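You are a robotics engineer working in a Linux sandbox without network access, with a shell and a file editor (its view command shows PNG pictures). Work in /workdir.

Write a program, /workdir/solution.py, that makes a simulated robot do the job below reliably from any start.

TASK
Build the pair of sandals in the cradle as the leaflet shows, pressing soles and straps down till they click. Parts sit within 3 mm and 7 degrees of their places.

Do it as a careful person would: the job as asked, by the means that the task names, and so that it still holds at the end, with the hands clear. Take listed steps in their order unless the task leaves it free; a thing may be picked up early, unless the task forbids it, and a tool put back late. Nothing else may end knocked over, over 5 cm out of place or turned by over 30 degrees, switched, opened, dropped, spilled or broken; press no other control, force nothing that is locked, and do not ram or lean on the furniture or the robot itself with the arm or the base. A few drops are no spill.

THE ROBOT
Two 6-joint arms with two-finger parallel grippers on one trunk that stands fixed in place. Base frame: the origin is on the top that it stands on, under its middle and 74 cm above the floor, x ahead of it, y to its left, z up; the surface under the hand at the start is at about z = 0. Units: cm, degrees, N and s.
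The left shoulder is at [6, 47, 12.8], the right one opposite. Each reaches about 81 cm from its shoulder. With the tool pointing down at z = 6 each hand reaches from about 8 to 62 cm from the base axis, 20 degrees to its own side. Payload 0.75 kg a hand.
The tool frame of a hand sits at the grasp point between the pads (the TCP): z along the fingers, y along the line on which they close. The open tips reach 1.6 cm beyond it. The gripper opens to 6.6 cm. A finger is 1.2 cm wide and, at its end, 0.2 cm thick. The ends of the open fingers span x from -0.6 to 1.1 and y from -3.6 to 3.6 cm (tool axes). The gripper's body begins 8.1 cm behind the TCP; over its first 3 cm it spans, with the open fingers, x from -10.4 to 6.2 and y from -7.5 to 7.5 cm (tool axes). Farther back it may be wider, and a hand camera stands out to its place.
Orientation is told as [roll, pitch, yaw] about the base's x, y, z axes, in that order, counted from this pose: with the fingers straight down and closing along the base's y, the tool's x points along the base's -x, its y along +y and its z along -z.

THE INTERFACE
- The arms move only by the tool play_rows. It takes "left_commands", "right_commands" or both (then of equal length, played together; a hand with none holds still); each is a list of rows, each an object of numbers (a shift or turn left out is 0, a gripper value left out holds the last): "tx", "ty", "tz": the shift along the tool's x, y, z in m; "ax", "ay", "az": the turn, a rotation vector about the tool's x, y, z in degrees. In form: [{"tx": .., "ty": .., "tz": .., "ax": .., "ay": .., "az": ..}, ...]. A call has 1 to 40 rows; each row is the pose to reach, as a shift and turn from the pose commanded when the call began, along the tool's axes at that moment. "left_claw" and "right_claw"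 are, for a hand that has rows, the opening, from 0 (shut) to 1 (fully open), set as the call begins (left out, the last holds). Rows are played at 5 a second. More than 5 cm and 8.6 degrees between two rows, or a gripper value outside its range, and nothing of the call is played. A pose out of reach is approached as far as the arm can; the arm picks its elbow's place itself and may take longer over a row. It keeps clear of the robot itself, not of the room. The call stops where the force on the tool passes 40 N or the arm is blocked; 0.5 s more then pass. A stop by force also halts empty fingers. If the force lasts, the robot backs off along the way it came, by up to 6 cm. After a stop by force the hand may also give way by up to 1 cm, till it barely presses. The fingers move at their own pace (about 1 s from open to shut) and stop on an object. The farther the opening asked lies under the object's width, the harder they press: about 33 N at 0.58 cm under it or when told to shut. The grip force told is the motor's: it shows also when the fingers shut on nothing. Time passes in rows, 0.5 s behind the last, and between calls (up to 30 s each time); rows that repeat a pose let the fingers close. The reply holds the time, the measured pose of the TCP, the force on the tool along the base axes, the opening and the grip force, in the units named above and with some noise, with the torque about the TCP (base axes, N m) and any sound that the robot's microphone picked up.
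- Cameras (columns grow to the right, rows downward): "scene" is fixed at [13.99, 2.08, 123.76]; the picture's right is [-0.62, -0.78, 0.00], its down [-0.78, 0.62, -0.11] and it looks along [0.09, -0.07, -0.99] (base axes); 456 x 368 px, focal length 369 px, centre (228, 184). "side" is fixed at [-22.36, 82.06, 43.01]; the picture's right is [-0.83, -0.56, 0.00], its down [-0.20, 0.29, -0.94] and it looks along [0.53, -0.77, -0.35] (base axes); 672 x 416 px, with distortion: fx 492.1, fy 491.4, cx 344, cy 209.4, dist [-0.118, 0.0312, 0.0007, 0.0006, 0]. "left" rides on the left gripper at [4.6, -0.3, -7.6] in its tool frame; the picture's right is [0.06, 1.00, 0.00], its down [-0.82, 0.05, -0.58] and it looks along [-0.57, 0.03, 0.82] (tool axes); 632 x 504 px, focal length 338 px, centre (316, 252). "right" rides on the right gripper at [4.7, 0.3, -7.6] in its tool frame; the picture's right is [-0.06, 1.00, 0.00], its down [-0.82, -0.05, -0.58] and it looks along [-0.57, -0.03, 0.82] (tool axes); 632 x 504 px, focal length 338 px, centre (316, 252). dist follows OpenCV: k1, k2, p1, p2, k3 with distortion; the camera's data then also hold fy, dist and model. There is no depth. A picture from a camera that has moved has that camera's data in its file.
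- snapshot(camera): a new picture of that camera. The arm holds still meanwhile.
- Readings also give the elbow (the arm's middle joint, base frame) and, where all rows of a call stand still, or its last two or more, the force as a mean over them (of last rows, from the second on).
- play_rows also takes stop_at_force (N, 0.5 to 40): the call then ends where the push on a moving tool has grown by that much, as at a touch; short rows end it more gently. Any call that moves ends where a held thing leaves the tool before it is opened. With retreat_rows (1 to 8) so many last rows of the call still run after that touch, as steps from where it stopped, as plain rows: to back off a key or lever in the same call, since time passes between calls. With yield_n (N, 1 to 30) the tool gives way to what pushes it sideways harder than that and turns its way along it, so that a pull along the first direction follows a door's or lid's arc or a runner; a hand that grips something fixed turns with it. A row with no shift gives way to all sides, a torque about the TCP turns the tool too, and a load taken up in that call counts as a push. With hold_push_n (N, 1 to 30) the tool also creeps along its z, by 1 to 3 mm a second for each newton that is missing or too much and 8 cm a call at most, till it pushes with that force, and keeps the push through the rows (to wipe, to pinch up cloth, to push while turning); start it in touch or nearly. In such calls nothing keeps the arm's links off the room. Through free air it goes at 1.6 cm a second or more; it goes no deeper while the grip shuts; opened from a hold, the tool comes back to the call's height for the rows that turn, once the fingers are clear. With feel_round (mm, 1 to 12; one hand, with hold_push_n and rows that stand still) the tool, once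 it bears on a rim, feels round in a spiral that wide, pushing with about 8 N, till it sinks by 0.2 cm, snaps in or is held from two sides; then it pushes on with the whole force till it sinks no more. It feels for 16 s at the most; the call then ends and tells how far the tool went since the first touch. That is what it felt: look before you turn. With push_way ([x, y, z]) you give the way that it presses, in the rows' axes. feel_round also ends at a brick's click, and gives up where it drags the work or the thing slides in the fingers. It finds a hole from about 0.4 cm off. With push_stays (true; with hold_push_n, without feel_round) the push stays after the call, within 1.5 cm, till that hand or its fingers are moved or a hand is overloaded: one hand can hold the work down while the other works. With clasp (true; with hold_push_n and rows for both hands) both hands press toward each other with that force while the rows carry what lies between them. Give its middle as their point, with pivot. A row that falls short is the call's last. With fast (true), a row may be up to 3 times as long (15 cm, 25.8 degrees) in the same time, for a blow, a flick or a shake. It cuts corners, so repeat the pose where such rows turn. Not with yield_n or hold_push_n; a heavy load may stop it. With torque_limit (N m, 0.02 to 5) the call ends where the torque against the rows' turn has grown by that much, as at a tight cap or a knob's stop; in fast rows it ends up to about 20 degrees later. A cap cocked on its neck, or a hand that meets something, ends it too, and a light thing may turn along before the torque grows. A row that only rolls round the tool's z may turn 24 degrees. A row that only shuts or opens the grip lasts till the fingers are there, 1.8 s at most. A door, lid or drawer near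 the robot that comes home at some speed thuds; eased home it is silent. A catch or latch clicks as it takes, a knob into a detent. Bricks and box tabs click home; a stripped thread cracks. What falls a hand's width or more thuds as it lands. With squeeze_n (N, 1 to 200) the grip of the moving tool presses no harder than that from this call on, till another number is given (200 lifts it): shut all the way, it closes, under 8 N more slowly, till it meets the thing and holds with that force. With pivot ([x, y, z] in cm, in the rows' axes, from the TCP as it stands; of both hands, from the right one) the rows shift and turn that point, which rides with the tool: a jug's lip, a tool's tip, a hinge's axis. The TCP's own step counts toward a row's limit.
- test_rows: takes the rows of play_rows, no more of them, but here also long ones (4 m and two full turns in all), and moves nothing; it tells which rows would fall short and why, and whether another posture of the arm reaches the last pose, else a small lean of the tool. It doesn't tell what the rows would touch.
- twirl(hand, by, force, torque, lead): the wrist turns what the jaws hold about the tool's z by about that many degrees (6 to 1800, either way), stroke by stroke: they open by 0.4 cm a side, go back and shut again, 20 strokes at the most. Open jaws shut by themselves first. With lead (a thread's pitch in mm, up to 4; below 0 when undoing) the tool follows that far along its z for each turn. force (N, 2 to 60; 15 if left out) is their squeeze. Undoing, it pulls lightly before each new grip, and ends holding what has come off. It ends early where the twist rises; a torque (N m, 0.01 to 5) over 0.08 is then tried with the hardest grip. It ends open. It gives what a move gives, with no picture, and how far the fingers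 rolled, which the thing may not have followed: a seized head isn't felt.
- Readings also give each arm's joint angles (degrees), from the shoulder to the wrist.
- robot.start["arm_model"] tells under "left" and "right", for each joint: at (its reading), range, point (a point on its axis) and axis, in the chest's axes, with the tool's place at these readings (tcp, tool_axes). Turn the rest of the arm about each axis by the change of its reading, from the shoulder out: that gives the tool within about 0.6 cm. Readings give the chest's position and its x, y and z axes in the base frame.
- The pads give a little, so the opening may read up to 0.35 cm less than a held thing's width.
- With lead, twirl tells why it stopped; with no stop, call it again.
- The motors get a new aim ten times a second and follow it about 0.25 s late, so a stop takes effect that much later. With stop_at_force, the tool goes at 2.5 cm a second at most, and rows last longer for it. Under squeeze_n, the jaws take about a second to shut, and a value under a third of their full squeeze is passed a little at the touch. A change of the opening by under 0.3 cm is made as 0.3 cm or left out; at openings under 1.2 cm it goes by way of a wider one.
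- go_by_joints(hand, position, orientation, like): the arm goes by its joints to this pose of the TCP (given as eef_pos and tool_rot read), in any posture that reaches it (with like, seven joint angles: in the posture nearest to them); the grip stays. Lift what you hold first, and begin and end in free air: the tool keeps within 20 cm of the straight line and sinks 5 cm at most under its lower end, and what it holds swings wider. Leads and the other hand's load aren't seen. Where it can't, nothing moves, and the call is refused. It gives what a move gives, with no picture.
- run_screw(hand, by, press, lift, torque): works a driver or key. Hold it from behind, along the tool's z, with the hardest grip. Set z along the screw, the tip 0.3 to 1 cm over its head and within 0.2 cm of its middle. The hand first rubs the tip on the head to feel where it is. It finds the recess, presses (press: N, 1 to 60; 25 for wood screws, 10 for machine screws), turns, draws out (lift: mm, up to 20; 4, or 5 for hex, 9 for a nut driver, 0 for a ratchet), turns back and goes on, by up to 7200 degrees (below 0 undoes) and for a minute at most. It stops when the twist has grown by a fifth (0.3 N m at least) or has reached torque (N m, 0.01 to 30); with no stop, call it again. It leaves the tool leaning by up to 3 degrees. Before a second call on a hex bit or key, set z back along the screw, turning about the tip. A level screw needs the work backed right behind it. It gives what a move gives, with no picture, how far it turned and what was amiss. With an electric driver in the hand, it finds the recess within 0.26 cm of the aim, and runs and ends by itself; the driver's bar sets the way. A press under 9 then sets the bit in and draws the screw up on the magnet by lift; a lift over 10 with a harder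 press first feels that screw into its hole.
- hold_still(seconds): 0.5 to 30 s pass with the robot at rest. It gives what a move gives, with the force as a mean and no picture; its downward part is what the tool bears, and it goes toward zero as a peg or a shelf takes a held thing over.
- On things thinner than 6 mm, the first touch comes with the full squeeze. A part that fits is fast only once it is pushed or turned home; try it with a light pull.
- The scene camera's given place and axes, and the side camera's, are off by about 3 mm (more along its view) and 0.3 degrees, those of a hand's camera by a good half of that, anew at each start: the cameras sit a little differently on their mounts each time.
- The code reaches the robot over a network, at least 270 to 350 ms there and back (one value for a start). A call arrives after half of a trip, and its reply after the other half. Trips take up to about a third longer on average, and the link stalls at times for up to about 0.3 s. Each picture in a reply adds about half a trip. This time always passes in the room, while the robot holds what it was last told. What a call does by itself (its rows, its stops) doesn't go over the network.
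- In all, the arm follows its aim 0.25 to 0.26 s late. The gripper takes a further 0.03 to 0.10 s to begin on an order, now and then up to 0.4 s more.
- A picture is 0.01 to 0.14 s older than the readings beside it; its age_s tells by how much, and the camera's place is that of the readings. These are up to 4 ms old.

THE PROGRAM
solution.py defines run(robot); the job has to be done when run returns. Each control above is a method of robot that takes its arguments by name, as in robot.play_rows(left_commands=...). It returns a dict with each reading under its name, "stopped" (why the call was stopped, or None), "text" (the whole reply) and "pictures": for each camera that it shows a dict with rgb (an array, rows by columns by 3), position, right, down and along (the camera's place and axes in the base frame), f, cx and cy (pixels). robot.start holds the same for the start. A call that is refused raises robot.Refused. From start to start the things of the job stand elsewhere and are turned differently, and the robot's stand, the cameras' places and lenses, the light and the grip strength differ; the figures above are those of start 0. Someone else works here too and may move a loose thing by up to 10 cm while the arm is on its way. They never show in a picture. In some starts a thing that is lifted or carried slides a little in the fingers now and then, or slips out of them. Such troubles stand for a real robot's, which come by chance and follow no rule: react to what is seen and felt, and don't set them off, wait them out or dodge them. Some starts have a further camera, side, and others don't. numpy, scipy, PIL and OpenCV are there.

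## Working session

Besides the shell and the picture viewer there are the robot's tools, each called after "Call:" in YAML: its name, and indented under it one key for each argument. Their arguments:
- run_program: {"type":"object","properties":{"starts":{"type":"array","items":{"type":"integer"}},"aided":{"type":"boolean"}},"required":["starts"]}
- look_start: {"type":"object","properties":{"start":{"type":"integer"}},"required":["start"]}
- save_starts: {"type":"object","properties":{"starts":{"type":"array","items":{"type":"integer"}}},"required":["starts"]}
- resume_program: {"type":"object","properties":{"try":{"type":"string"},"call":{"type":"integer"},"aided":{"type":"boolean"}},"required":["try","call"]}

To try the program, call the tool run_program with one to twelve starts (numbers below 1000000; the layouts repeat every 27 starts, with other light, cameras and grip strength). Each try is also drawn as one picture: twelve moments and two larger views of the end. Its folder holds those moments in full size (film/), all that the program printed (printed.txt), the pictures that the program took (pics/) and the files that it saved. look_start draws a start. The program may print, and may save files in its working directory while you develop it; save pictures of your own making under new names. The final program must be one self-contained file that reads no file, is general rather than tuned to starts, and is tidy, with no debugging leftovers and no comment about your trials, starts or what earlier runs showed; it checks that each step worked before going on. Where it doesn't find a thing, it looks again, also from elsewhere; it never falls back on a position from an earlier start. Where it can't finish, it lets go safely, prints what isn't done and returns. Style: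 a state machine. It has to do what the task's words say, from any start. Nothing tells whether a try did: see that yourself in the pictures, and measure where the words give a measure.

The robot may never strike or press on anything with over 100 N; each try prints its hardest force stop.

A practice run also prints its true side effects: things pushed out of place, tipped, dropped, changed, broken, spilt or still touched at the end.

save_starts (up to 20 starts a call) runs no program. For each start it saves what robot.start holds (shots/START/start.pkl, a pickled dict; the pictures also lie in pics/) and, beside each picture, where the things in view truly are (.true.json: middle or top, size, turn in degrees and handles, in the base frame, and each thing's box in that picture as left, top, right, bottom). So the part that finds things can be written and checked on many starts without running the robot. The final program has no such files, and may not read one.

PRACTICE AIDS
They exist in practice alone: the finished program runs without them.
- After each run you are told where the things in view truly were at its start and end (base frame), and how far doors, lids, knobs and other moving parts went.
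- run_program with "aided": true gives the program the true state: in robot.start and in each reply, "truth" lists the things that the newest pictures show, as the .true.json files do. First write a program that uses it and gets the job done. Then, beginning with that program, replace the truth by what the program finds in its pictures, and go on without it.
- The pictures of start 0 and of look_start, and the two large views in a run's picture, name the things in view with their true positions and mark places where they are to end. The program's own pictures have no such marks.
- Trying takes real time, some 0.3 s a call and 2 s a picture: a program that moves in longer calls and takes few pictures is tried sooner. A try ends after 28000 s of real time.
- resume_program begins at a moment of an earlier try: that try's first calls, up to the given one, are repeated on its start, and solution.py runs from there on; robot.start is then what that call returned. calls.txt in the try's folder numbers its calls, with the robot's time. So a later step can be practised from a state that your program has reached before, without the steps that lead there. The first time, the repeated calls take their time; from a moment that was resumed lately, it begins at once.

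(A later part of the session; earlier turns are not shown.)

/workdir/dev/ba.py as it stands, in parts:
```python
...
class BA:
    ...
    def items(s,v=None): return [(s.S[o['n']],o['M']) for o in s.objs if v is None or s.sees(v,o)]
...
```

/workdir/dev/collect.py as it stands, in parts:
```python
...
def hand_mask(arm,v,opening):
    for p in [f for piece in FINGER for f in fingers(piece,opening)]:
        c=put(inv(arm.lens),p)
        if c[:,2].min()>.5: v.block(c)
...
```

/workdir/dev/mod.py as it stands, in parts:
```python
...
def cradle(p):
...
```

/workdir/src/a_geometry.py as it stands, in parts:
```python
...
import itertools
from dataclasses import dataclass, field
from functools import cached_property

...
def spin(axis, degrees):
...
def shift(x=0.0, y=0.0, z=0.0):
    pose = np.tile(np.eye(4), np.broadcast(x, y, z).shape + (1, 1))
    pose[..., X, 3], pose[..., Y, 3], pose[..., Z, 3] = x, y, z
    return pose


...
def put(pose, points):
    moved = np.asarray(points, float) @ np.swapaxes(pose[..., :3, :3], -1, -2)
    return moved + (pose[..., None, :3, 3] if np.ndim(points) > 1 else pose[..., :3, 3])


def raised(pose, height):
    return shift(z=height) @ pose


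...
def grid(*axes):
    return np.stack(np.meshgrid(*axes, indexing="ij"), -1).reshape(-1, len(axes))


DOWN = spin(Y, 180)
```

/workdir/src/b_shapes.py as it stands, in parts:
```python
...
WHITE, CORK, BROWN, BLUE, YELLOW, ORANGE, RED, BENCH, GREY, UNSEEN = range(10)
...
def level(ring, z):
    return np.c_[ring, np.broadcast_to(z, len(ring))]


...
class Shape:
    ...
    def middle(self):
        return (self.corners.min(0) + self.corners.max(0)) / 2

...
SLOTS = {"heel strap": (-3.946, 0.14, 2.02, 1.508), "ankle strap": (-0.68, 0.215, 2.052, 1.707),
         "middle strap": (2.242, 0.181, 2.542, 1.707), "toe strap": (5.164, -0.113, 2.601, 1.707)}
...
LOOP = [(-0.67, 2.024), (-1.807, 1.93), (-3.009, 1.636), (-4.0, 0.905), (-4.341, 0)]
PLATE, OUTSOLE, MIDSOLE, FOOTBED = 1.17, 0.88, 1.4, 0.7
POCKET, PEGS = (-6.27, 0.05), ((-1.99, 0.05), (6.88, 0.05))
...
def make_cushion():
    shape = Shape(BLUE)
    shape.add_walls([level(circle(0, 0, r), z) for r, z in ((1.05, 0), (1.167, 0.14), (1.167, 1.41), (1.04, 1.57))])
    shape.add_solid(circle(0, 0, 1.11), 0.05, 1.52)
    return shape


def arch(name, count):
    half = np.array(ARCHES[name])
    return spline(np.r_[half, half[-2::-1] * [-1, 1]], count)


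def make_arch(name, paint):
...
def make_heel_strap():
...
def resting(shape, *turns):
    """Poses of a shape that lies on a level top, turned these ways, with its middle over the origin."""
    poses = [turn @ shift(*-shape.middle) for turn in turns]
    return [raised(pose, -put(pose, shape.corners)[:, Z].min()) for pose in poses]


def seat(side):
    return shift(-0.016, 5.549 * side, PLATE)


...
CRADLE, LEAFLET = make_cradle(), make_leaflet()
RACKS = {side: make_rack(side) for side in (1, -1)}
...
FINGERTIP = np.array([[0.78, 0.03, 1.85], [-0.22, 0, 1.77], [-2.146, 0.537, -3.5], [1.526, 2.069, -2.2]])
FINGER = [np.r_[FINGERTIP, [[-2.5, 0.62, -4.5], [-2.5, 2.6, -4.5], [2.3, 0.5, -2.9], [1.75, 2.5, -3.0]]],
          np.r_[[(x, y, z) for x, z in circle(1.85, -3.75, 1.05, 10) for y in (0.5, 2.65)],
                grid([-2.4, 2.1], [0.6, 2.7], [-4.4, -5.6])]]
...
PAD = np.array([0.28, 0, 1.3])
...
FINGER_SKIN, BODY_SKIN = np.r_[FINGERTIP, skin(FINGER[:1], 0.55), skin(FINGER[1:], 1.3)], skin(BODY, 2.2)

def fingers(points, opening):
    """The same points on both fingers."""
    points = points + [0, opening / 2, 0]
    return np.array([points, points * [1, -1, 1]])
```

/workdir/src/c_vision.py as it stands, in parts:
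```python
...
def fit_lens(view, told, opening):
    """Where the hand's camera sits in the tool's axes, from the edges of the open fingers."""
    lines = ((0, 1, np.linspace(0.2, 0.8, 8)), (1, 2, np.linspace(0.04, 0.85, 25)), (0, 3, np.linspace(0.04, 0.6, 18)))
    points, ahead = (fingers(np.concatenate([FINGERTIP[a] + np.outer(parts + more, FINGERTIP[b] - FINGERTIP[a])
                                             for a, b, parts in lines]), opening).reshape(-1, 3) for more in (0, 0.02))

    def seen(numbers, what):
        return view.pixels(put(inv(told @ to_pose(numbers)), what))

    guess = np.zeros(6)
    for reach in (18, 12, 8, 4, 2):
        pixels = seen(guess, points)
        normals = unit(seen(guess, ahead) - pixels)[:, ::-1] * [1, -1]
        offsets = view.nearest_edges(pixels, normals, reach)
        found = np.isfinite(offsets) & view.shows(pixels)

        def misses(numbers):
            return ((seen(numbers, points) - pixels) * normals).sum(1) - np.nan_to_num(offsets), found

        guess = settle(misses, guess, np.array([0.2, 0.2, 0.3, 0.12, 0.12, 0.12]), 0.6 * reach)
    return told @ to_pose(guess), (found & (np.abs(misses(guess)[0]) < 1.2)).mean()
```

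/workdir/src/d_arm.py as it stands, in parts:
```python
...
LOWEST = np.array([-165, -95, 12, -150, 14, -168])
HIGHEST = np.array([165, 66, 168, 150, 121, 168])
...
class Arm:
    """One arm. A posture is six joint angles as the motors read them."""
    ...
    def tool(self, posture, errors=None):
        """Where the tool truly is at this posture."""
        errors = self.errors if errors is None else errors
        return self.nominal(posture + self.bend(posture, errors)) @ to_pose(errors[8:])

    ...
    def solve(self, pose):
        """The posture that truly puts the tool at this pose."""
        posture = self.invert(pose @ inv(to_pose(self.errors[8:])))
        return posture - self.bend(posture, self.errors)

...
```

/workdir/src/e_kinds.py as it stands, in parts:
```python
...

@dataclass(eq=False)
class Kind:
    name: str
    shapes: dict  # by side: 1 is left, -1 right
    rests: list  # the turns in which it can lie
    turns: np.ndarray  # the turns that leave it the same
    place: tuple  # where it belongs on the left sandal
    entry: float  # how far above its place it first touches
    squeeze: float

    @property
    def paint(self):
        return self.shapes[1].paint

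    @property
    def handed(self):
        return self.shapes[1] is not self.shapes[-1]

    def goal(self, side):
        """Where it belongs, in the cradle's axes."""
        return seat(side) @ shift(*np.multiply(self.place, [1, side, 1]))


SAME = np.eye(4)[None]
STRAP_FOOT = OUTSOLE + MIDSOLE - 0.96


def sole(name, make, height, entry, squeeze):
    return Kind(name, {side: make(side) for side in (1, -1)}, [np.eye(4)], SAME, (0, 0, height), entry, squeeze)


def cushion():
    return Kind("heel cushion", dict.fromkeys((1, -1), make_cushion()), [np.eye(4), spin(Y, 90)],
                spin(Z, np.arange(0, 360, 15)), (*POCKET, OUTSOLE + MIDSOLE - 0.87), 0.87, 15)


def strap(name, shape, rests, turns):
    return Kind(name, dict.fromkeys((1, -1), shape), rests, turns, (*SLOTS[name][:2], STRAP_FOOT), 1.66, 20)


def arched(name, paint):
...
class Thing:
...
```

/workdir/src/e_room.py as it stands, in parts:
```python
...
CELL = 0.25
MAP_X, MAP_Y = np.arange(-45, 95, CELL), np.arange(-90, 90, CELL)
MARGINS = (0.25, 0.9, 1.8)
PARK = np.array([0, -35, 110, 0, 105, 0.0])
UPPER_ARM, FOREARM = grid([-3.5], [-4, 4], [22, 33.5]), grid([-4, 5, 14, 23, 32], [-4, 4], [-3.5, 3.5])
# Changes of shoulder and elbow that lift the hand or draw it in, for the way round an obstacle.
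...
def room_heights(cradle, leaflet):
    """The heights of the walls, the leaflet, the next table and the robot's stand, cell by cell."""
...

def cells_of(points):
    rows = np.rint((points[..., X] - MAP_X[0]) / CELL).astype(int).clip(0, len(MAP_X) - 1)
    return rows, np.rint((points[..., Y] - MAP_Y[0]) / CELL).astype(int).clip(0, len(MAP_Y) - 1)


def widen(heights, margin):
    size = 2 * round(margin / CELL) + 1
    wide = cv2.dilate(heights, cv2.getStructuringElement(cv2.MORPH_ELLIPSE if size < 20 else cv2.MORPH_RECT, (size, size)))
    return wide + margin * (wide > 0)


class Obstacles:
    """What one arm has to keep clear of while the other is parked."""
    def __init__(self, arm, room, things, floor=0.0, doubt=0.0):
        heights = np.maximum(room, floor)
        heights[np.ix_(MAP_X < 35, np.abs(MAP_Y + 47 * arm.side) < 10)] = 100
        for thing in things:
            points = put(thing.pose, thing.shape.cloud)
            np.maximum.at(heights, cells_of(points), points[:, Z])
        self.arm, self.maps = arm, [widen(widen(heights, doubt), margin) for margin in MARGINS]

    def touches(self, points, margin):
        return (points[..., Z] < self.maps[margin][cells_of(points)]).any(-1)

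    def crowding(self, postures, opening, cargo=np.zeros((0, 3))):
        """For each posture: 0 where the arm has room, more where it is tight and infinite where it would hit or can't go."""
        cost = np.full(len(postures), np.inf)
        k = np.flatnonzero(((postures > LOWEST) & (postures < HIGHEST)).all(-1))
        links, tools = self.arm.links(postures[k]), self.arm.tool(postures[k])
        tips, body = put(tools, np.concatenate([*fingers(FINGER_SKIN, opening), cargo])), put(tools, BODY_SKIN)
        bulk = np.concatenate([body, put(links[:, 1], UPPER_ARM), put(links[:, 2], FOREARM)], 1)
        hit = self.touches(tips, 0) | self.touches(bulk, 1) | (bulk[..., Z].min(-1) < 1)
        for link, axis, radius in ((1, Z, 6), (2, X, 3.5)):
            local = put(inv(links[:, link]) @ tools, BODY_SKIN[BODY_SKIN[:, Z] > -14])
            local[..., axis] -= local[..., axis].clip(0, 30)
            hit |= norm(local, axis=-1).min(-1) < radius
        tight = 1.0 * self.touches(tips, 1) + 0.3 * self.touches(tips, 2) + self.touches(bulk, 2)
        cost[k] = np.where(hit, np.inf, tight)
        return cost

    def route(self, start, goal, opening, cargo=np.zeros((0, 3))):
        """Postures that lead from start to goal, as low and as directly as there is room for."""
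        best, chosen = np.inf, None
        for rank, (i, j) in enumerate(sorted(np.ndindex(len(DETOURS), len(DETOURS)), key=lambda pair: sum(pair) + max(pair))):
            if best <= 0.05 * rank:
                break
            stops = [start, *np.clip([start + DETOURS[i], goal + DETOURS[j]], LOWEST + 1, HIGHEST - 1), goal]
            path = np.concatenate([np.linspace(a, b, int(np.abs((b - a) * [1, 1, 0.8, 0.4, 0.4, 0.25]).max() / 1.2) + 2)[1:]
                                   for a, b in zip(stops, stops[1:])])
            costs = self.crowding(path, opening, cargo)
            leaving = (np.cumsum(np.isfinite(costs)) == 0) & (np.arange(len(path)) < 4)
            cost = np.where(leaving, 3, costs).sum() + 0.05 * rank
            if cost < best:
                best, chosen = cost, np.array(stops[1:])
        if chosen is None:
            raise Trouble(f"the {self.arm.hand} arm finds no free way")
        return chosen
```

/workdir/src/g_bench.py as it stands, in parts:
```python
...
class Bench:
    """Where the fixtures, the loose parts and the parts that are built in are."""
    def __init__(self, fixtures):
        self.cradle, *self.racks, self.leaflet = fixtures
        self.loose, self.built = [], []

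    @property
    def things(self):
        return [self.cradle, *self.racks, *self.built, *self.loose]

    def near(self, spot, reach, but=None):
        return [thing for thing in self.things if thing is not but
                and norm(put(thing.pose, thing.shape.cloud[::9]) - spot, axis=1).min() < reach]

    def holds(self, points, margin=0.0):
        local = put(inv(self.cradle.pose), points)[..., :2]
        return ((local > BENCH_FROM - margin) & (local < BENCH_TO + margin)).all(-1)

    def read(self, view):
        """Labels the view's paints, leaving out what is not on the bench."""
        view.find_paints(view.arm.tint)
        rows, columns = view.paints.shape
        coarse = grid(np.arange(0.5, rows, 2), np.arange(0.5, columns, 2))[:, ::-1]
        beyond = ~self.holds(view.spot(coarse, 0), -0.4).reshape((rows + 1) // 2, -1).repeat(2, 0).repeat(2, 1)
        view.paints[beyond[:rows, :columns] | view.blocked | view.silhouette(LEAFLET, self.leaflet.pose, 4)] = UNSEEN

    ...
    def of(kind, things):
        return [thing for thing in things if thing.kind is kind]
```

```bash
cd /workdir; python3 - <<'E'
p='/workdir/src/b_shapes.py'; s=open(p).read()
a=s.index('def fingers(')
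s=s[:a]+'''def fingers(points, opening):
    """The same points on the one finger and then on the other."""
    points = points + np.multiply.outer(opening, [[0, 0.5, 0]])
    return np.concatenate([points, points * [1, -1, 1]], -2)
'''
open(p,'w').write(s)
p='/workdir/src/c_vision.py'; s=open(p).read()
s=s.replace("""                                             for a, b, parts in lines]), opening).reshape(-1, 3) for more in (0, 0.02))""","""                                             for a, b, parts in lines]), opening) for more in (0, 0.02))""")
open(p,'w').write(s)
p='/workdir/dev/collect.py'; s=open(p).read()
s=s.replace("for f in fingers(piece,opening)]","for f in np.split(fingers(piece,opening),2)]")
open(p,'w').write(s)

p='/workdir/src/e_room.py'; s=open(p).read()
s=s.replace("MARGINS = (0.25, 0.9, 1.8)","MARGINS = ((0.25, 0.1), (0.9, 0.7), (1.8, 1.6))")
s=s.replace('''def widen(heights, margin):
    size = 2 * round(margin / CELL) + 1''','''def widen(heights, sideways, upward):
    size = 2 * round(sideways / CELL) + 1''').replace("return wide + margin * (wide > 0)","return wide + upward * (wide > 0)")
s=s.replace("self.arm, self.maps = arm, [widen(widen(heights, doubt), margin) for margin in MARGINS]","self.arm, self.maps = arm, [widen(widen(heights, doubt, doubt), *margin) for margin in MARGINS]")
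a=s.index("    def crowding("); b=s.index("    def route(")
s=s[:a]+'''    def crowding(self, postures, opening, cargo=NOTHING):
        """For each posture: 0 where the arm has room, more where it is tight, infinite where it would hit or can't go."""
        cost = np.full(len(postures), np.inf)
        k = np.flatnonzero(((postures > LOWEST) & (postures < HIGHEST)).all(-1))
        links, tools = self.arm.links(postures[k]), self.arm.tool(postures[k])
        tips = put(tools, fingers(FINGER_SKIN, np.broadcast_to(opening, len(postures))[k]))
        tips = np.concatenate([tips, put(tools, cargo)], 1)
        bulk = np.concatenate([put(tools, BODY_SKIN), put(links[:, 1], UPPER_ARM), put(links[:, 2], FOREARM)], 1)
        (hit, near, close), (_, bumped, grazed) = self.touches(tips), self.touches(bulk)
        hit |= bumped | (bulk[..., Z] < 1).any(-1)
        for link, axis, radius in ((1, Z, 6), (2, X, 3.5)):
            local = put(inv(links[:, link]) @ tools, BODY_SKIN[BODY_SKIN[:, Z] > -14])
            local[..., axis] -= local[..., axis].clip(0, 30)
            hit |= ((local ** 2).sum(-1) < radius ** 2).any(-1)
        cost[k] = np.where(hit, np.inf, 1.0 * near + 0.3 * close + grazed)
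        return cost

    def effort(self, tools, opening, cargo=NOTHING):
        """How hard it is to come down to these tool poses, after a look from farther back."""
        shape, tools = tools.shape[:-2], tools.reshape(-1, 4, 4)
        above = raised(tools, POISE)
        postures = self.arm.solve(np.array([tools, raised(above, 2.2), above @ shift(z=-STAND_OFF)]))
        cost = np.where(((postures > LOWEST) & (postures < HIGHEST)).all((0, 2)), strain(postures).max(0), np.inf)
        opening = np.broadcast_to(opening, shape).ravel()
        for posture, weight, load in ((postures[0], 1, cargo), (postures[2], 0.5, NOTHING)):
            k = np.flatnonzero(np.isfinite(cost))
            cost[k] += weight * self.crowding(posture[k], opening[k], load)
        return cost.reshape(shape)

'''+s[b:]
s=s.replace('''    def touches(self, points, margin):
        return (points[..., Z] < self.maps[margin][cells_of(points)]).any(-1)
''','''    def touches(self, points):
        cells = cells_of(points)
        return [(points[..., Z] < heights[cells]).any(-1) for heights in self.maps]
''').replace("cargo=np.zeros((0, 3))","cargo=NOTHING")
s=s.replace('''UPPER_ARM, FOREARM''','''POISE, STAND_OFF = 1.7, 5
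NOTHING = np.zeros((0, 3))
UPPER_ARM, FOREARM''',1)
s=s.replace('''def cells_of(''','''def strain(postures):
    """0 in the middle of the joints' ranges, about 1 near their ends."""
    beyond = np.maximum([-120, -60, 45, -70, 40, -150] - postures, postures - [120, 45, 145, 70, 108, 150])
    return ((beyond.clip(0) / [30, 20, 22, 40, 13, 18]) ** 2).sum(-1)


def cells_of(''')
open(p,'w').write(s)

p='/workdir/src/e_kinds.py'; s=open(p).read()
a=s.index("@dataclass(eq=False)\nclass Kind"); b=s.index("@dataclass(eq=False)\nclass Thing")
s=s[:a]+'''@dataclass
class Pinch:
    """Where the pads can meet a part: the middle between them, with y along the line on which they close."""
    frame: np.ndarray
    width: float
    slants: range  # of the tool about that line, from the frame's -z
    cost: float = 0
    final: bool = False  # whether the part can be built in from this hold
    tips: float = None  # the height of the fingertips above the part's foot, where that is to be kept


class Grasps:
    """All tool poses, in a part's axes, for some pinches."""

    def __init__(self, shape, pinches):
        hulls, rows = [ConvexHull(piece).equations for piece in FINGER], []
        for pinch in pinches:
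            opening = min(pinch.width + 1.8, 6.6)
            for slant, roll in itertools.product(pinch.slants, (0, 180)):
                pose = pinch.frame @ spin(Y, -slant) @ DOWN @ spin(Z, roll) @ shift(*-PAD)
                if pinch.tips:
                    pose = raised(pose, pinch.tips - put(pose, FINGERTIP)[:, Z].min())
                points = put(inv(pose), shape.cloud[::len(shape.cloud) // 700 + 1])
                points[:, Y] = np.abs(points[:, Y])
                free = all(((points - [0, gap / 2, 0]) @ hull[:, :3].T + hull[:, 3]).max(1).min() > 0
                           for hull in hulls for gap in (pinch.width + 0.5, opening))
                if free and points[:, Z].min() > -5.2:
                    rows.append((pose, pinch.width, opening, pinch.cost, pinch.final))
        self.poses, self.widths, self.openings, self.costs, self.final = map(np.array, zip(*rows))


@dataclass(eq=False)
class Kind:
    name: str
    shapes: dict  # by side: 1 is left, -1 right
    pinches: list  # on the left one
    rests: list  # the turns in which it can lie
    turns: np.ndarray  # the turns that leave it the same
    place: tuple  # where it belongs on the left sandal
    entry: float  # how far above its place it first touches
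    squeeze: float
    clicks: bool

    @property
    def paint(self):
        return self.shapes[1].paint

    @property
    def handed(self):
        return self.shapes[1] is not self.shapes[-1]

    @cache
    def grasps(self, side):
        mirror = np.diag([1, side if self.handed else 1, 1, 1])
        return Grasps(self.shapes[side], [replace(pinch, frame=mirror @ pinch.frame @ mirror) for pinch in self.pinches])

    def offset(self, side):
        """Where it belongs in the axes of its sandal."""
        return shift(*np.multiply(self.place, [1, side, 1]))


SAME = np.eye(4)[None]
ALL_ROUND = range(-180, 180, 15)
SOLE_TOP = OUTSOLE + MIDSOLE


def sole(name, make, waists, tips, height, entry, squeeze, clicks):
    pinches = [Pinch(shift(x, y), width, slants, 0.8 * (k > 0) + cost, True, tips)
               for k, (x, y, width) in enumerate(waists) for slants, cost in (([0], 0), ([-14, 14], 0.15), ([-28, 28], 0.6))]
    return Kind(name, {side: make(side) for side in (1, -1)}, pinches, [np.eye(4)], SAME, (0, 0, height), entry, squeeze, clicks)


def cushion():
    pinches = [Pinch(np.eye(4), 2.33, [slant], slant / 40, True, 1.0) for slant in (0, 15, 30, 48)]
    pinches.append(Pinch(shift(z=0.78) @ spin(X, 90), 1.57, [0], 2))
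    return Kind("heel cushion", dict.fromkeys((1, -1), make_cushion()), pinches, [np.eye(4), spin(Y, 90)],
                spin(Z, np.arange(0, 360, 15)), (*POCKET, SOLE_TOP - 0.87), 0.87, 15, False)


def strap(name, shape, pinches, rests, turns):
    return Kind(name, dict.fromkeys((1, -1), shape), pinches, rests, turns, (*SLOTS[name][:2], SOLE_TOP - 0.96), 1.66, 20, True)


def arched(name, paint, height):
    line, normals = arch(name, 9)
    width = 2 * line[:, 0].max() + 0.26
    pinches = [Pinch(shift(x, 0, height), width, slants, cost + more, True) for x, cost in ((-0.1, 0), (-0.36, 0.6))
               for slants, more in (([0, 12, 24, 42, 48, 54], 0), ([35, 61], 0.3), ([68], 1))]
    pinches += [Pinch(shift(x, 0, z), width, range(75, 151, 15), 0.5 - x) for x in (-0.1, -0.36) for z in (1.2, 2.2)]
    pinches += [Pinch(shift(-0.2, *point) @ spin(X, np.degrees(np.arctan2(normal[1], normal[0]))), 0.28, range(45, 136, 15), 1)
                for point, normal in zip(line[::2], normals[::2])]
    pinches.append(Pinch(shift(z=line[4, 1] - 0.2) @ spin(Z, 90), 1.55, range(-45, 46, 15), 1.5))
    return strap(name, make_arch(name, paint), pinches, [spin(Y, 90), np.eye(4)], spin(Z, [0, 180]))


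def heel_strap():
    pinches = [Pinch(shift(z=4.2), 4.31, [slant], abs(slant + 8) / 40, True) for slant in range(-32, 25, 8)]
    pinches += [Pinch(shift(z=z), 4.31, ALL_ROUND, 0.5) for z in (1.2, 4.4)]
    pinches += [Pinch(shift(0, y, z) @ spin(Z, turn), width, ALL_ROUND, 1.5)
                for y in (-2.024, 2.024) for z in (1.5, 4.5) for turn, width in ((0, 0.27), (90, 1.34))]
    pinches.append(Pinch(shift(LOOP[-1][X], 0, 4.5) @ spin(Z, 90), 0.26, ALL_ROUND, 1.5))
    return strap("heel strap", make_heel_strap(), pinches, [spin(Y, -44.5), spin(X, 180), spin(X, 90), spin(X, -90), spin(Y, 90)], SAME)


WAISTS = [(-2.37, 0.19, 4.98), (-4.1, 0.13, 5.0), (-0.9, 0.24, 5.16)]
KINDS = [sole("outsole", make_outsole, WAISTS, 0.18, 0, 0.5, 12, False),
         sole("cork midsole", make_midsole, WAISTS, 0.35, OUTSOLE, 0.75, 25, True),
         cushion(),
         sole("footbed", make_footbed, [(-2.37, 0.19, 4.88), (-0.68, 0.215, 3.61), (-3.95, 0.14, 3.55)], 0.15, SOLE_TOP, 0.7, 13, True),
         arched("toe strap", YELLOW, 2.65), arched("middle strap", ORANGE, 2.9), arched("ankle strap", RED, 3.35), heel_strap()]


'''+s[b:]
open(p,'w').write(s)
p='/workdir/src/a_geometry.py'; s=open(p).read()
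s=s.replace("import dataclass, field\nfrom functools import cached_property","import dataclass, replace\nfrom functools import cache, cached_property")
open(p,'w').write(s)

p='/workdir/src/g_bench.py'; s=open(p).read()
s=s.replace('''        self.loose, self.built = [], []
''','''        self.loose, self.built = [], []
        self.room = room_heights(self.cradle, self.leaflet)
        self.sandals = {side: self.cradle.pose @ seat(side) for side in (1, -1)}
''')
s=s.replace('''    def near(self''','''    def goal(self, kind, side):
        return self.sandals[side] @ kind.offset(side)

    def obstacles(self, arm, *without):
        return Obstacles(arm, self.room, [thing for thing in self.things if thing not in without])

    def near(self''',1)
open(p,'w').write(s)
E
cat > src/h_plan.py <<'E'
from g_bench import *
# ------------------------------------------------------------------ planning


@dataclass
class Move:
    """One arm takes one part to a pose: into the sandal of a side or, with no side, onto the bench."""
    cost: float
    arm: Arm
    part: Thing
    turn: np.ndarray  # one of the part's turns, after which the grasp counts
    grasp: np.ndarray
    width: float
    opening: float
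    target: np.ndarray
    side: int = 0


def cheapest(moves):
    return min((move for move in moves if move and move.cost < np.inf), key=lambda move: move.cost, default=None)


def grounded(part):
    """The part's pose, with the foot on the bench where it was seen about there."""
    lowest = put(part.pose, part.shape.corners)[:, Z].min()
    return raised(part.pose, -lowest) if lowest < 0.35 else part.pose


def release(width):
    return np.minimum(width + 1.1, 6.6)


class Planner:
    """Finds moves for one part on the bench as it is, leaving some other parts out of account."""

    def __init__(self, bench, arms, part, without=()):
        self.bench, self.arms, self.part, self.kind = bench, arms, part, part.kind
        self.obstacles = {arm: bench.obstacles(arm, part, *without) for arm in arms}
        self.grasps = self.kind.grasps(part.side)
        self.holds = self.kind.turns[:, None] @ self.grasps.poses
        self.picks = {arm: self.efforts(arm, grounded(part), slice(None), self.grasps.openings) + self.grasps.costs for arm in arms}

    def efforts(self, arm, poses, which, openings):
        """By pose, turn and grasp: how hard it is for the arm to hold the part there. The pads must close about level."""
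        tools = poses[..., None, None, :, :] @ self.holds[:, which]
        lean = np.abs(tools[..., Z, Y])
        tools = np.where(((lean < 0.6) & (tools[..., Z, Z] < -0.3))[..., None, None], tools, np.nan)
        return self.obstacles[arm].effort(tools, openings[which]) + 4 * lean

    @cache
    def seatings(self, arm, side):
        """By turn and grasp: how hard it is to build the part in."""
        efforts = np.full(self.holds.shape[:2], np.inf)
        final = self.grasps.final
        efforts[:, final] = self.efforts(arm, self.bench.goal(self.kind, side), final, release(self.grasps.widths))
        return 1.5 * efforts

    def move(self, cost, arm, k, target, side=0):
        grasps = self.grasps
        return Move(cost, arm, self.part, self.kind.turns[self.picks[arm][:, k].argmin()], grasps.poses[k], grasps.widths[k],
                    grasps.openings[k], target, side)

    def build_in(self, side):
        moves = []
        for arm in self.arms:
            costs = self.picks[arm].min(0) + self.seatings(arm, side).min(0)
            k = costs.argmin()
            target = self.bench.goal(self.kind, side) @ self.kind.turns[self.seatings(arm, side)[:, k].argmin()]
            moves.append(self.move(costs[k], arm, k, target, side))
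        return cheapest(moves)

    def free_spots(self):
        """Places on the bench with room for the part, the handiest first."""
        taken = self.obstacles[self.arms[0]].maps[0].clip(None, self.obstacles[self.arms[1]].maps[0]) > 0
        room = cv2.distanceTransform((~taken).astype(np.uint8), cv2.DIST_L2, 5) * CELL
        spots = level(grid(np.arange(4, 70, 3.0), np.arange(-66, 67, 3.0)), 0)
        spots = spots[self.bench.holds(spots, -8) & (room[cells_of(spots)] > 4.5)]
        costs = (0.03 * norm(spots - self.part.middle, axis=1) + 0.03 * norm(spots - self.bench.cradle.middle, axis=1)
                 - 0.15 * room[cells_of(spots)].clip(0, 9))
        return spots[costs.argsort()], np.sort(costs) - costs.min(initial=np.inf)

    def lay_aside(self, side):
        """A move to a free place from which the part can best be built in on that side."""
        best, shape = None, self.part.shape
        cloud = shape.cloud[::len(shape.cloud) // 200 + 1]
        usable = {arm: np.flatnonzero(np.isfinite(self.picks[arm].min(0))) for arm in self.arms}
        usable = {arm: ks[self.picks[arm].min(0)[ks].argsort()[:24]] for arm, ks in usable.items() if len(ks)}
        for rank, rest in enumerate(resting(shape, *self.kind.rests[:2]) if usable else []):
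            for tried, (spot, detour) in enumerate(zip(*self.free_spots())):
                if best and (best.cost < 3 * rank + detour + 2.5 or tried > 40 and best.cost < 20) or tried > 120:
                    break
                poses = shift(*spot) @ spin(Z, np.arange(0, 360, 20)) @ rest
                poses = poses[~self.obstacles[self.arms[0]].touches(raised_points(put(poses, cloud)))[2]]
                onward = np.full(len(poses), 20.0)
                for arm in self.arms:
                    seating = self.seatings(arm, side).min(0)
                    ks = np.flatnonzero(np.isfinite(seating))
                    costs = self.efforts(arm, poses, ks, self.grasps.openings).min(1) + (seating + self.grasps.costs)[ks]
                    onward = np.minimum(onward, costs.min(1, initial=np.inf))
                poses, onward = poses[onward.argsort()[:8]], np.sort(onward)[:8]
                for arm, ks in usable.items() if len(poses) else ():
                    costs = (self.efforts(arm, poses, ks, release(self.grasps.widths)) + self.picks[arm].min(0)[ks]
                             + onward[:, None, None] + detour + 3 * rank)
                    i, turn, k = np.unravel_index(costs.argmin(), costs.shape)
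                    best = cheapest([best, self.move(costs.min(), arm, ks[k], poses[i] @ self.kind.turns[turn])])
        return best


def raised_points(points):
    return points + [0, 0, 0.01]
E
cat > dev/plan.py <<'E'
import sys; sys.path.insert(0,'/workdir/dev')
from data import *
from h_plan import *
np.set_printoptions(precision=0)
def bench_of(s):
    E,P=pickle.load(open('/workdir/dev/cals.pkl','rb'))[s]; arms=[Arm(None,'left'),Arm(None,'right')]
    for a,e in zip(arms,E): a.errors=e
    B=Bench([Thing(sh,p) for sh,p in zip((CRADLE,RACKS[1],RACKS[-1],LEAFLET),P)])
    B.loose=[Thing(KINDS[k].shapes[sd],p,KINDS[k],sd) for k,sd,p in pickle.load(open('/workdir/dev/stocks.pkl','rb'))[s]]
    return B,arms
def desc(m):
    if not m: return '-'
    q0,q1=m.arm.solve(np.array([m.part.pose@m.turn@m.grasp,m.target@m.grasp])); z=m.grasp[:3,2]
    return f"{m.cost:.1f} {m.arm.hand[0]} w{m.width:.1f} b{np.degrees(np.arctan2(z[0],-z[2])):.0f} {q0} {q1} {m.target[:2,3] if not m.side else ''}"
if __name__=='__main__':
  for k in KINDS: g=k.grasps(1); print(k.name,len(g.poses),g.final.sum(),end='; ')
  for s in eval(sys.argv[1]):
    B,arms=bench_of(s); print('\nstart',s)
    for kind in KINDS:
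        for part,side in zip(sorted(B.of(kind,B.loose),key=lambda t:-t.side if kind.handed else -t.middle[1]),(1,-1)):
            t0=time.time(); P=Planner(B,arms,part); m=P.build_in(side); line=f'{kind.name:13}{side:2} {part.middle} '+desc(m)
            if not m or m.cost>7: line+=' | '+desc(P.lay_aside(side))
            print(line,round(time.time()-t0,1)); B.loose.remove(part); B.built.append(Thing(part.shape,B.goal(kind,side),kind,side))
E
python3 dev/plan.py [3,5]
```

```text
outsole 30 30; cork midsole 30 30; heel cushion 10 8; footbed 30 30; toe strap 143 36; middle strap 146 36; ankle strap 148 36; heel strap 332 16; 
start 3
outsole       1 [22. 13.  1.] 2.3 l w5.0 b0 [-69.  15. 114.   1.  50. -71.] [-62.  36.  76.   1.  67. -60.]  0.1
outsole      -1 [46. -6.  1.] - | - 0.1
cork midsole  1 [28. 23.  1.] 2.3 l w5.0 b0 [-50.   5. 127.  -0.  46. -43.] [-62.  35.  75.   1.  69. -60.]  0.1
cork midsole -1 [ 28. -22.   1.] 2.0 r w5.0 b0 [ 49.   6. 126.   3.  47.  44.] [57. 25. 91.  2. 64. 59.]  0.1
heel cushion  1 [20. 49.  1.] 2.4 l w2.3 b15 [  9. -14. 150.  -0.  57.  -0.] [-73.  27.  88.  17.  60. 102.]  0.1
heel cushion -1 [ 42. -58.   1.] 2.7 r w2.3 b30 [ -2.  13. 121. -40.  48. -70.] [ 76.  18. 107. -35.  54. -80.]  0.1
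footbed       1 [30. 35.  0.] 3.3 l w4.9 b0 [-29.  -3. 139.   0.  43. -27.] [-62.  34.  74.   1.  71. -60.]  0.1
footbed      -1 [ 30. -39.   0.] 2.0 r w4.9 b0 [ 18.  -7. 143.   3.  44.  12.] [57. 24. 90.  2. 66. 59.]  0.1
toe strap     1 [55. 29.  1.] 4.8 l w5.5 b54 [ -8.  30.  96. -45.  43. -85.] [ -73.   34.   90.   66.   56. -108.]  0.1
toe strap    -1 [ 22. -43.   1.] - | 3.1 r w5.5 b120 [  3.   1. 137.   9.  67.  -7.] [ 18.   8. 132.  31.  61.  41.] [ 27. -31.] 1.2
middle strap  1 [40. 13.  2.] 2.3 l w5.3 b0 [-46.  29.  84.   2.  64. 146.] [-58.  38.  64.   1.  76. -55.]  0.1
middle strap -1 [ 51. -45.   2.] 2.3 r w5.3 b0 [ 1. 24. 92.  2. 63. -9.] [53. 28. 81.  2. 71. 54.]  0.1
ankle strap   1 [26. 32.  1.] 4.1 l w4.6 b54 [-56. -19. 162.  67.  20. -78.] [-80.  31.  96.  65.  60.  66.]  0.1
ankle strap  -1 [ 39. -51.   1.] 4.8 r w4.6 b68 [-11.  -3. 142.  16.  20. 155.] [ 81.  27. 112. -80.  68. 137.]  0.1
heel strap    1 [42. 34.  2.] - | - 1.4
heel strap   -1 [ 57. -30.   1.] - | - 1.2

start 5
outsole       1 [24. 13.  1.] 2.4 l w5.0 b-14 [-59.  17. 110. -16.  56. 112.] [-57.  40.  67. -11.  80. 125.]  0.1
outsole      -1 [ 27. -28.   1.] 2.0 r w5.0 b0 [ 44.   0. 134.   4.  45.  68.] [57. 26. 92.  3. 62. 57.]  0.1
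cork midsole  1 [30. 25.  1.] 2.0 l w5.0 b0 [-45.   5. 127.   0.  48. -43.] [-62.  35.  74.   1.  71. -62.]  0.1
cork midsole -1 [ 30. -55.   1.] 2.1 r w5.0 b-14 [-13.  -3. 140. -16.  43. -89.] [52. 31. 83. 14. 75. 48.]  0.1
heel cushion  1 [57. 21.  1.] 2.7 l w2.3 b30 [ -20.   36.   81.  -30.   44. -117.] [-79.  27.  92.  35.  60.  83.]  0.1
heel cushion -1 [ 59. -39.   1.] 2.0 r w2.3 b0 [ 8. 44. 60.  3. 76. 38.] [61. 21. 95.  3. 64. 61.]  0.1
footbed       1 [27. 39.  0.] 2.9 l w3.5 b0 [-20. -14. 150.  -1.  44.   9.] [-64.  33.  75.   1.  71. -64.]  0.1
footbed      -1 [ 31. -40.   0.] 2.0 r w4.9 b0 [ 15.  -5. 141.   5.  44.  13.] [57. 24. 90.  3. 66. 57.]  0.1
toe strap     1 [60. 30.  1.] - | 2.7 l w5.5 b90 [-17.  50.  50.   1.  80.  35.] [ -19.   46.   57.    1.   76. -119.] [58. 28.] 0.4
toe strap    -1 [ 23. -41.   1.] - | 3.2 r w0.3 b90 [ 33.  -6. 143.  -7.  62. -30.] [ 30.  14. 121.  13.  73.  15.] [ 25. -35.] 1.3
middle strap  1 [47. -9.  1.] - | 2.6 r w5.3 b90 [  43.   47.   55.    3.   77. -121.] [ 39.  14. 114.   3.  52. -60.] [ 34. -22.] 0.2
middle strap -1 [ 44. -54.   1.] 7.5 r w5.3 b42 [ -19.    7.  145.  145.   22. -158.] [ 69.  21. 105. -51.  51. -76.]  | 2.9 r w5.3 b90 [-11.  20. 105.   3.  56. -11.] [ 41.  14. 113.   3.  52. -59.] [ 34. -22.] 0.8
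ankle strap   1 [31. 44.  1.] 0.5 l w4.6 b48 [ 21.  15. 128. -35.  70. 149.] [-78.  29.  93.  57.  60.  70.]  0.1
ankle strap  -1 [47.  2.  1.] - | 1.4 l w4.6 b75 [-49.  54.  44.   8.  68. -27.] [-42.  17. 110. -17.  45.  70.] [33. 15.] 0.1
heel strap    1 [59. 48.  1.] 3.5 l w4.3 b-24 [  8.  51.  47. -18.  93. 121.] [-55.  42.  57. -19.  94. -55.]  0.1
heel strap   -1 [ 46. -32.   1.] 1.8 r w4.3 b-8 [  14.   30.   83.   16.   84. -148.] [55. 24. 86. 10. 75. 53.]  0.1/workdir/src/d_arm.py:80: RuntimeWarning: invalid value encountered in arccos
  lift = np.degrees(np.arccos(wrist[..., Z] / reach) - np.arccos((36 + reach ** 2) / (2 * upper * reach))) - crook
/workdir/src/d_arm.py:81: RuntimeWarning: invalid value encountered in arccos
  elbow = 180 + crook - np.degrees(np.arccos((1836 - reach ** 2) / (60 * upper)))
```

```bash
cd /workdir && ls && wc -l src/*.py dev/*.py
```

```text
dev
pics
runs
shots
solution.py
src
start0
tab.py
    87 src/a_geometry.py
   281 src/b_shapes.py
   218 src/c_vision.py
   187 src/d_arm.py
   131 src/e_kinds.py
   108 src/e_room.py
    91 src/f_sight.py
   211 src/g_bench.py
   110 src/h_plan.py
    86 dev/arm.py
   124 dev/ba.py
    23 dev/ba1.py
    14 dev/ba2.py
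    43 dev/ba3.py
    23 dev/ba4.py
    16 dev/col0.py
    59 dev/collect.py
    12 dev/crop.py
    33 dev/data.py
   121 dev/eng.py
    13 dev/fing.py
    53 dev/fing2.py
    21 dev/fr.py
    26 dev/furn.py
    17 dev/hy.py
    26 dev/init.py
    85 dev/kin.py
    73 dev/mod.py
    23 dev/plan.py
    15 dev/rect.py
    31 dev/rig.py
     6 dev/scenes.py
    12 dev/sheet.py
    16 dev/stock.py
  2395 total
```

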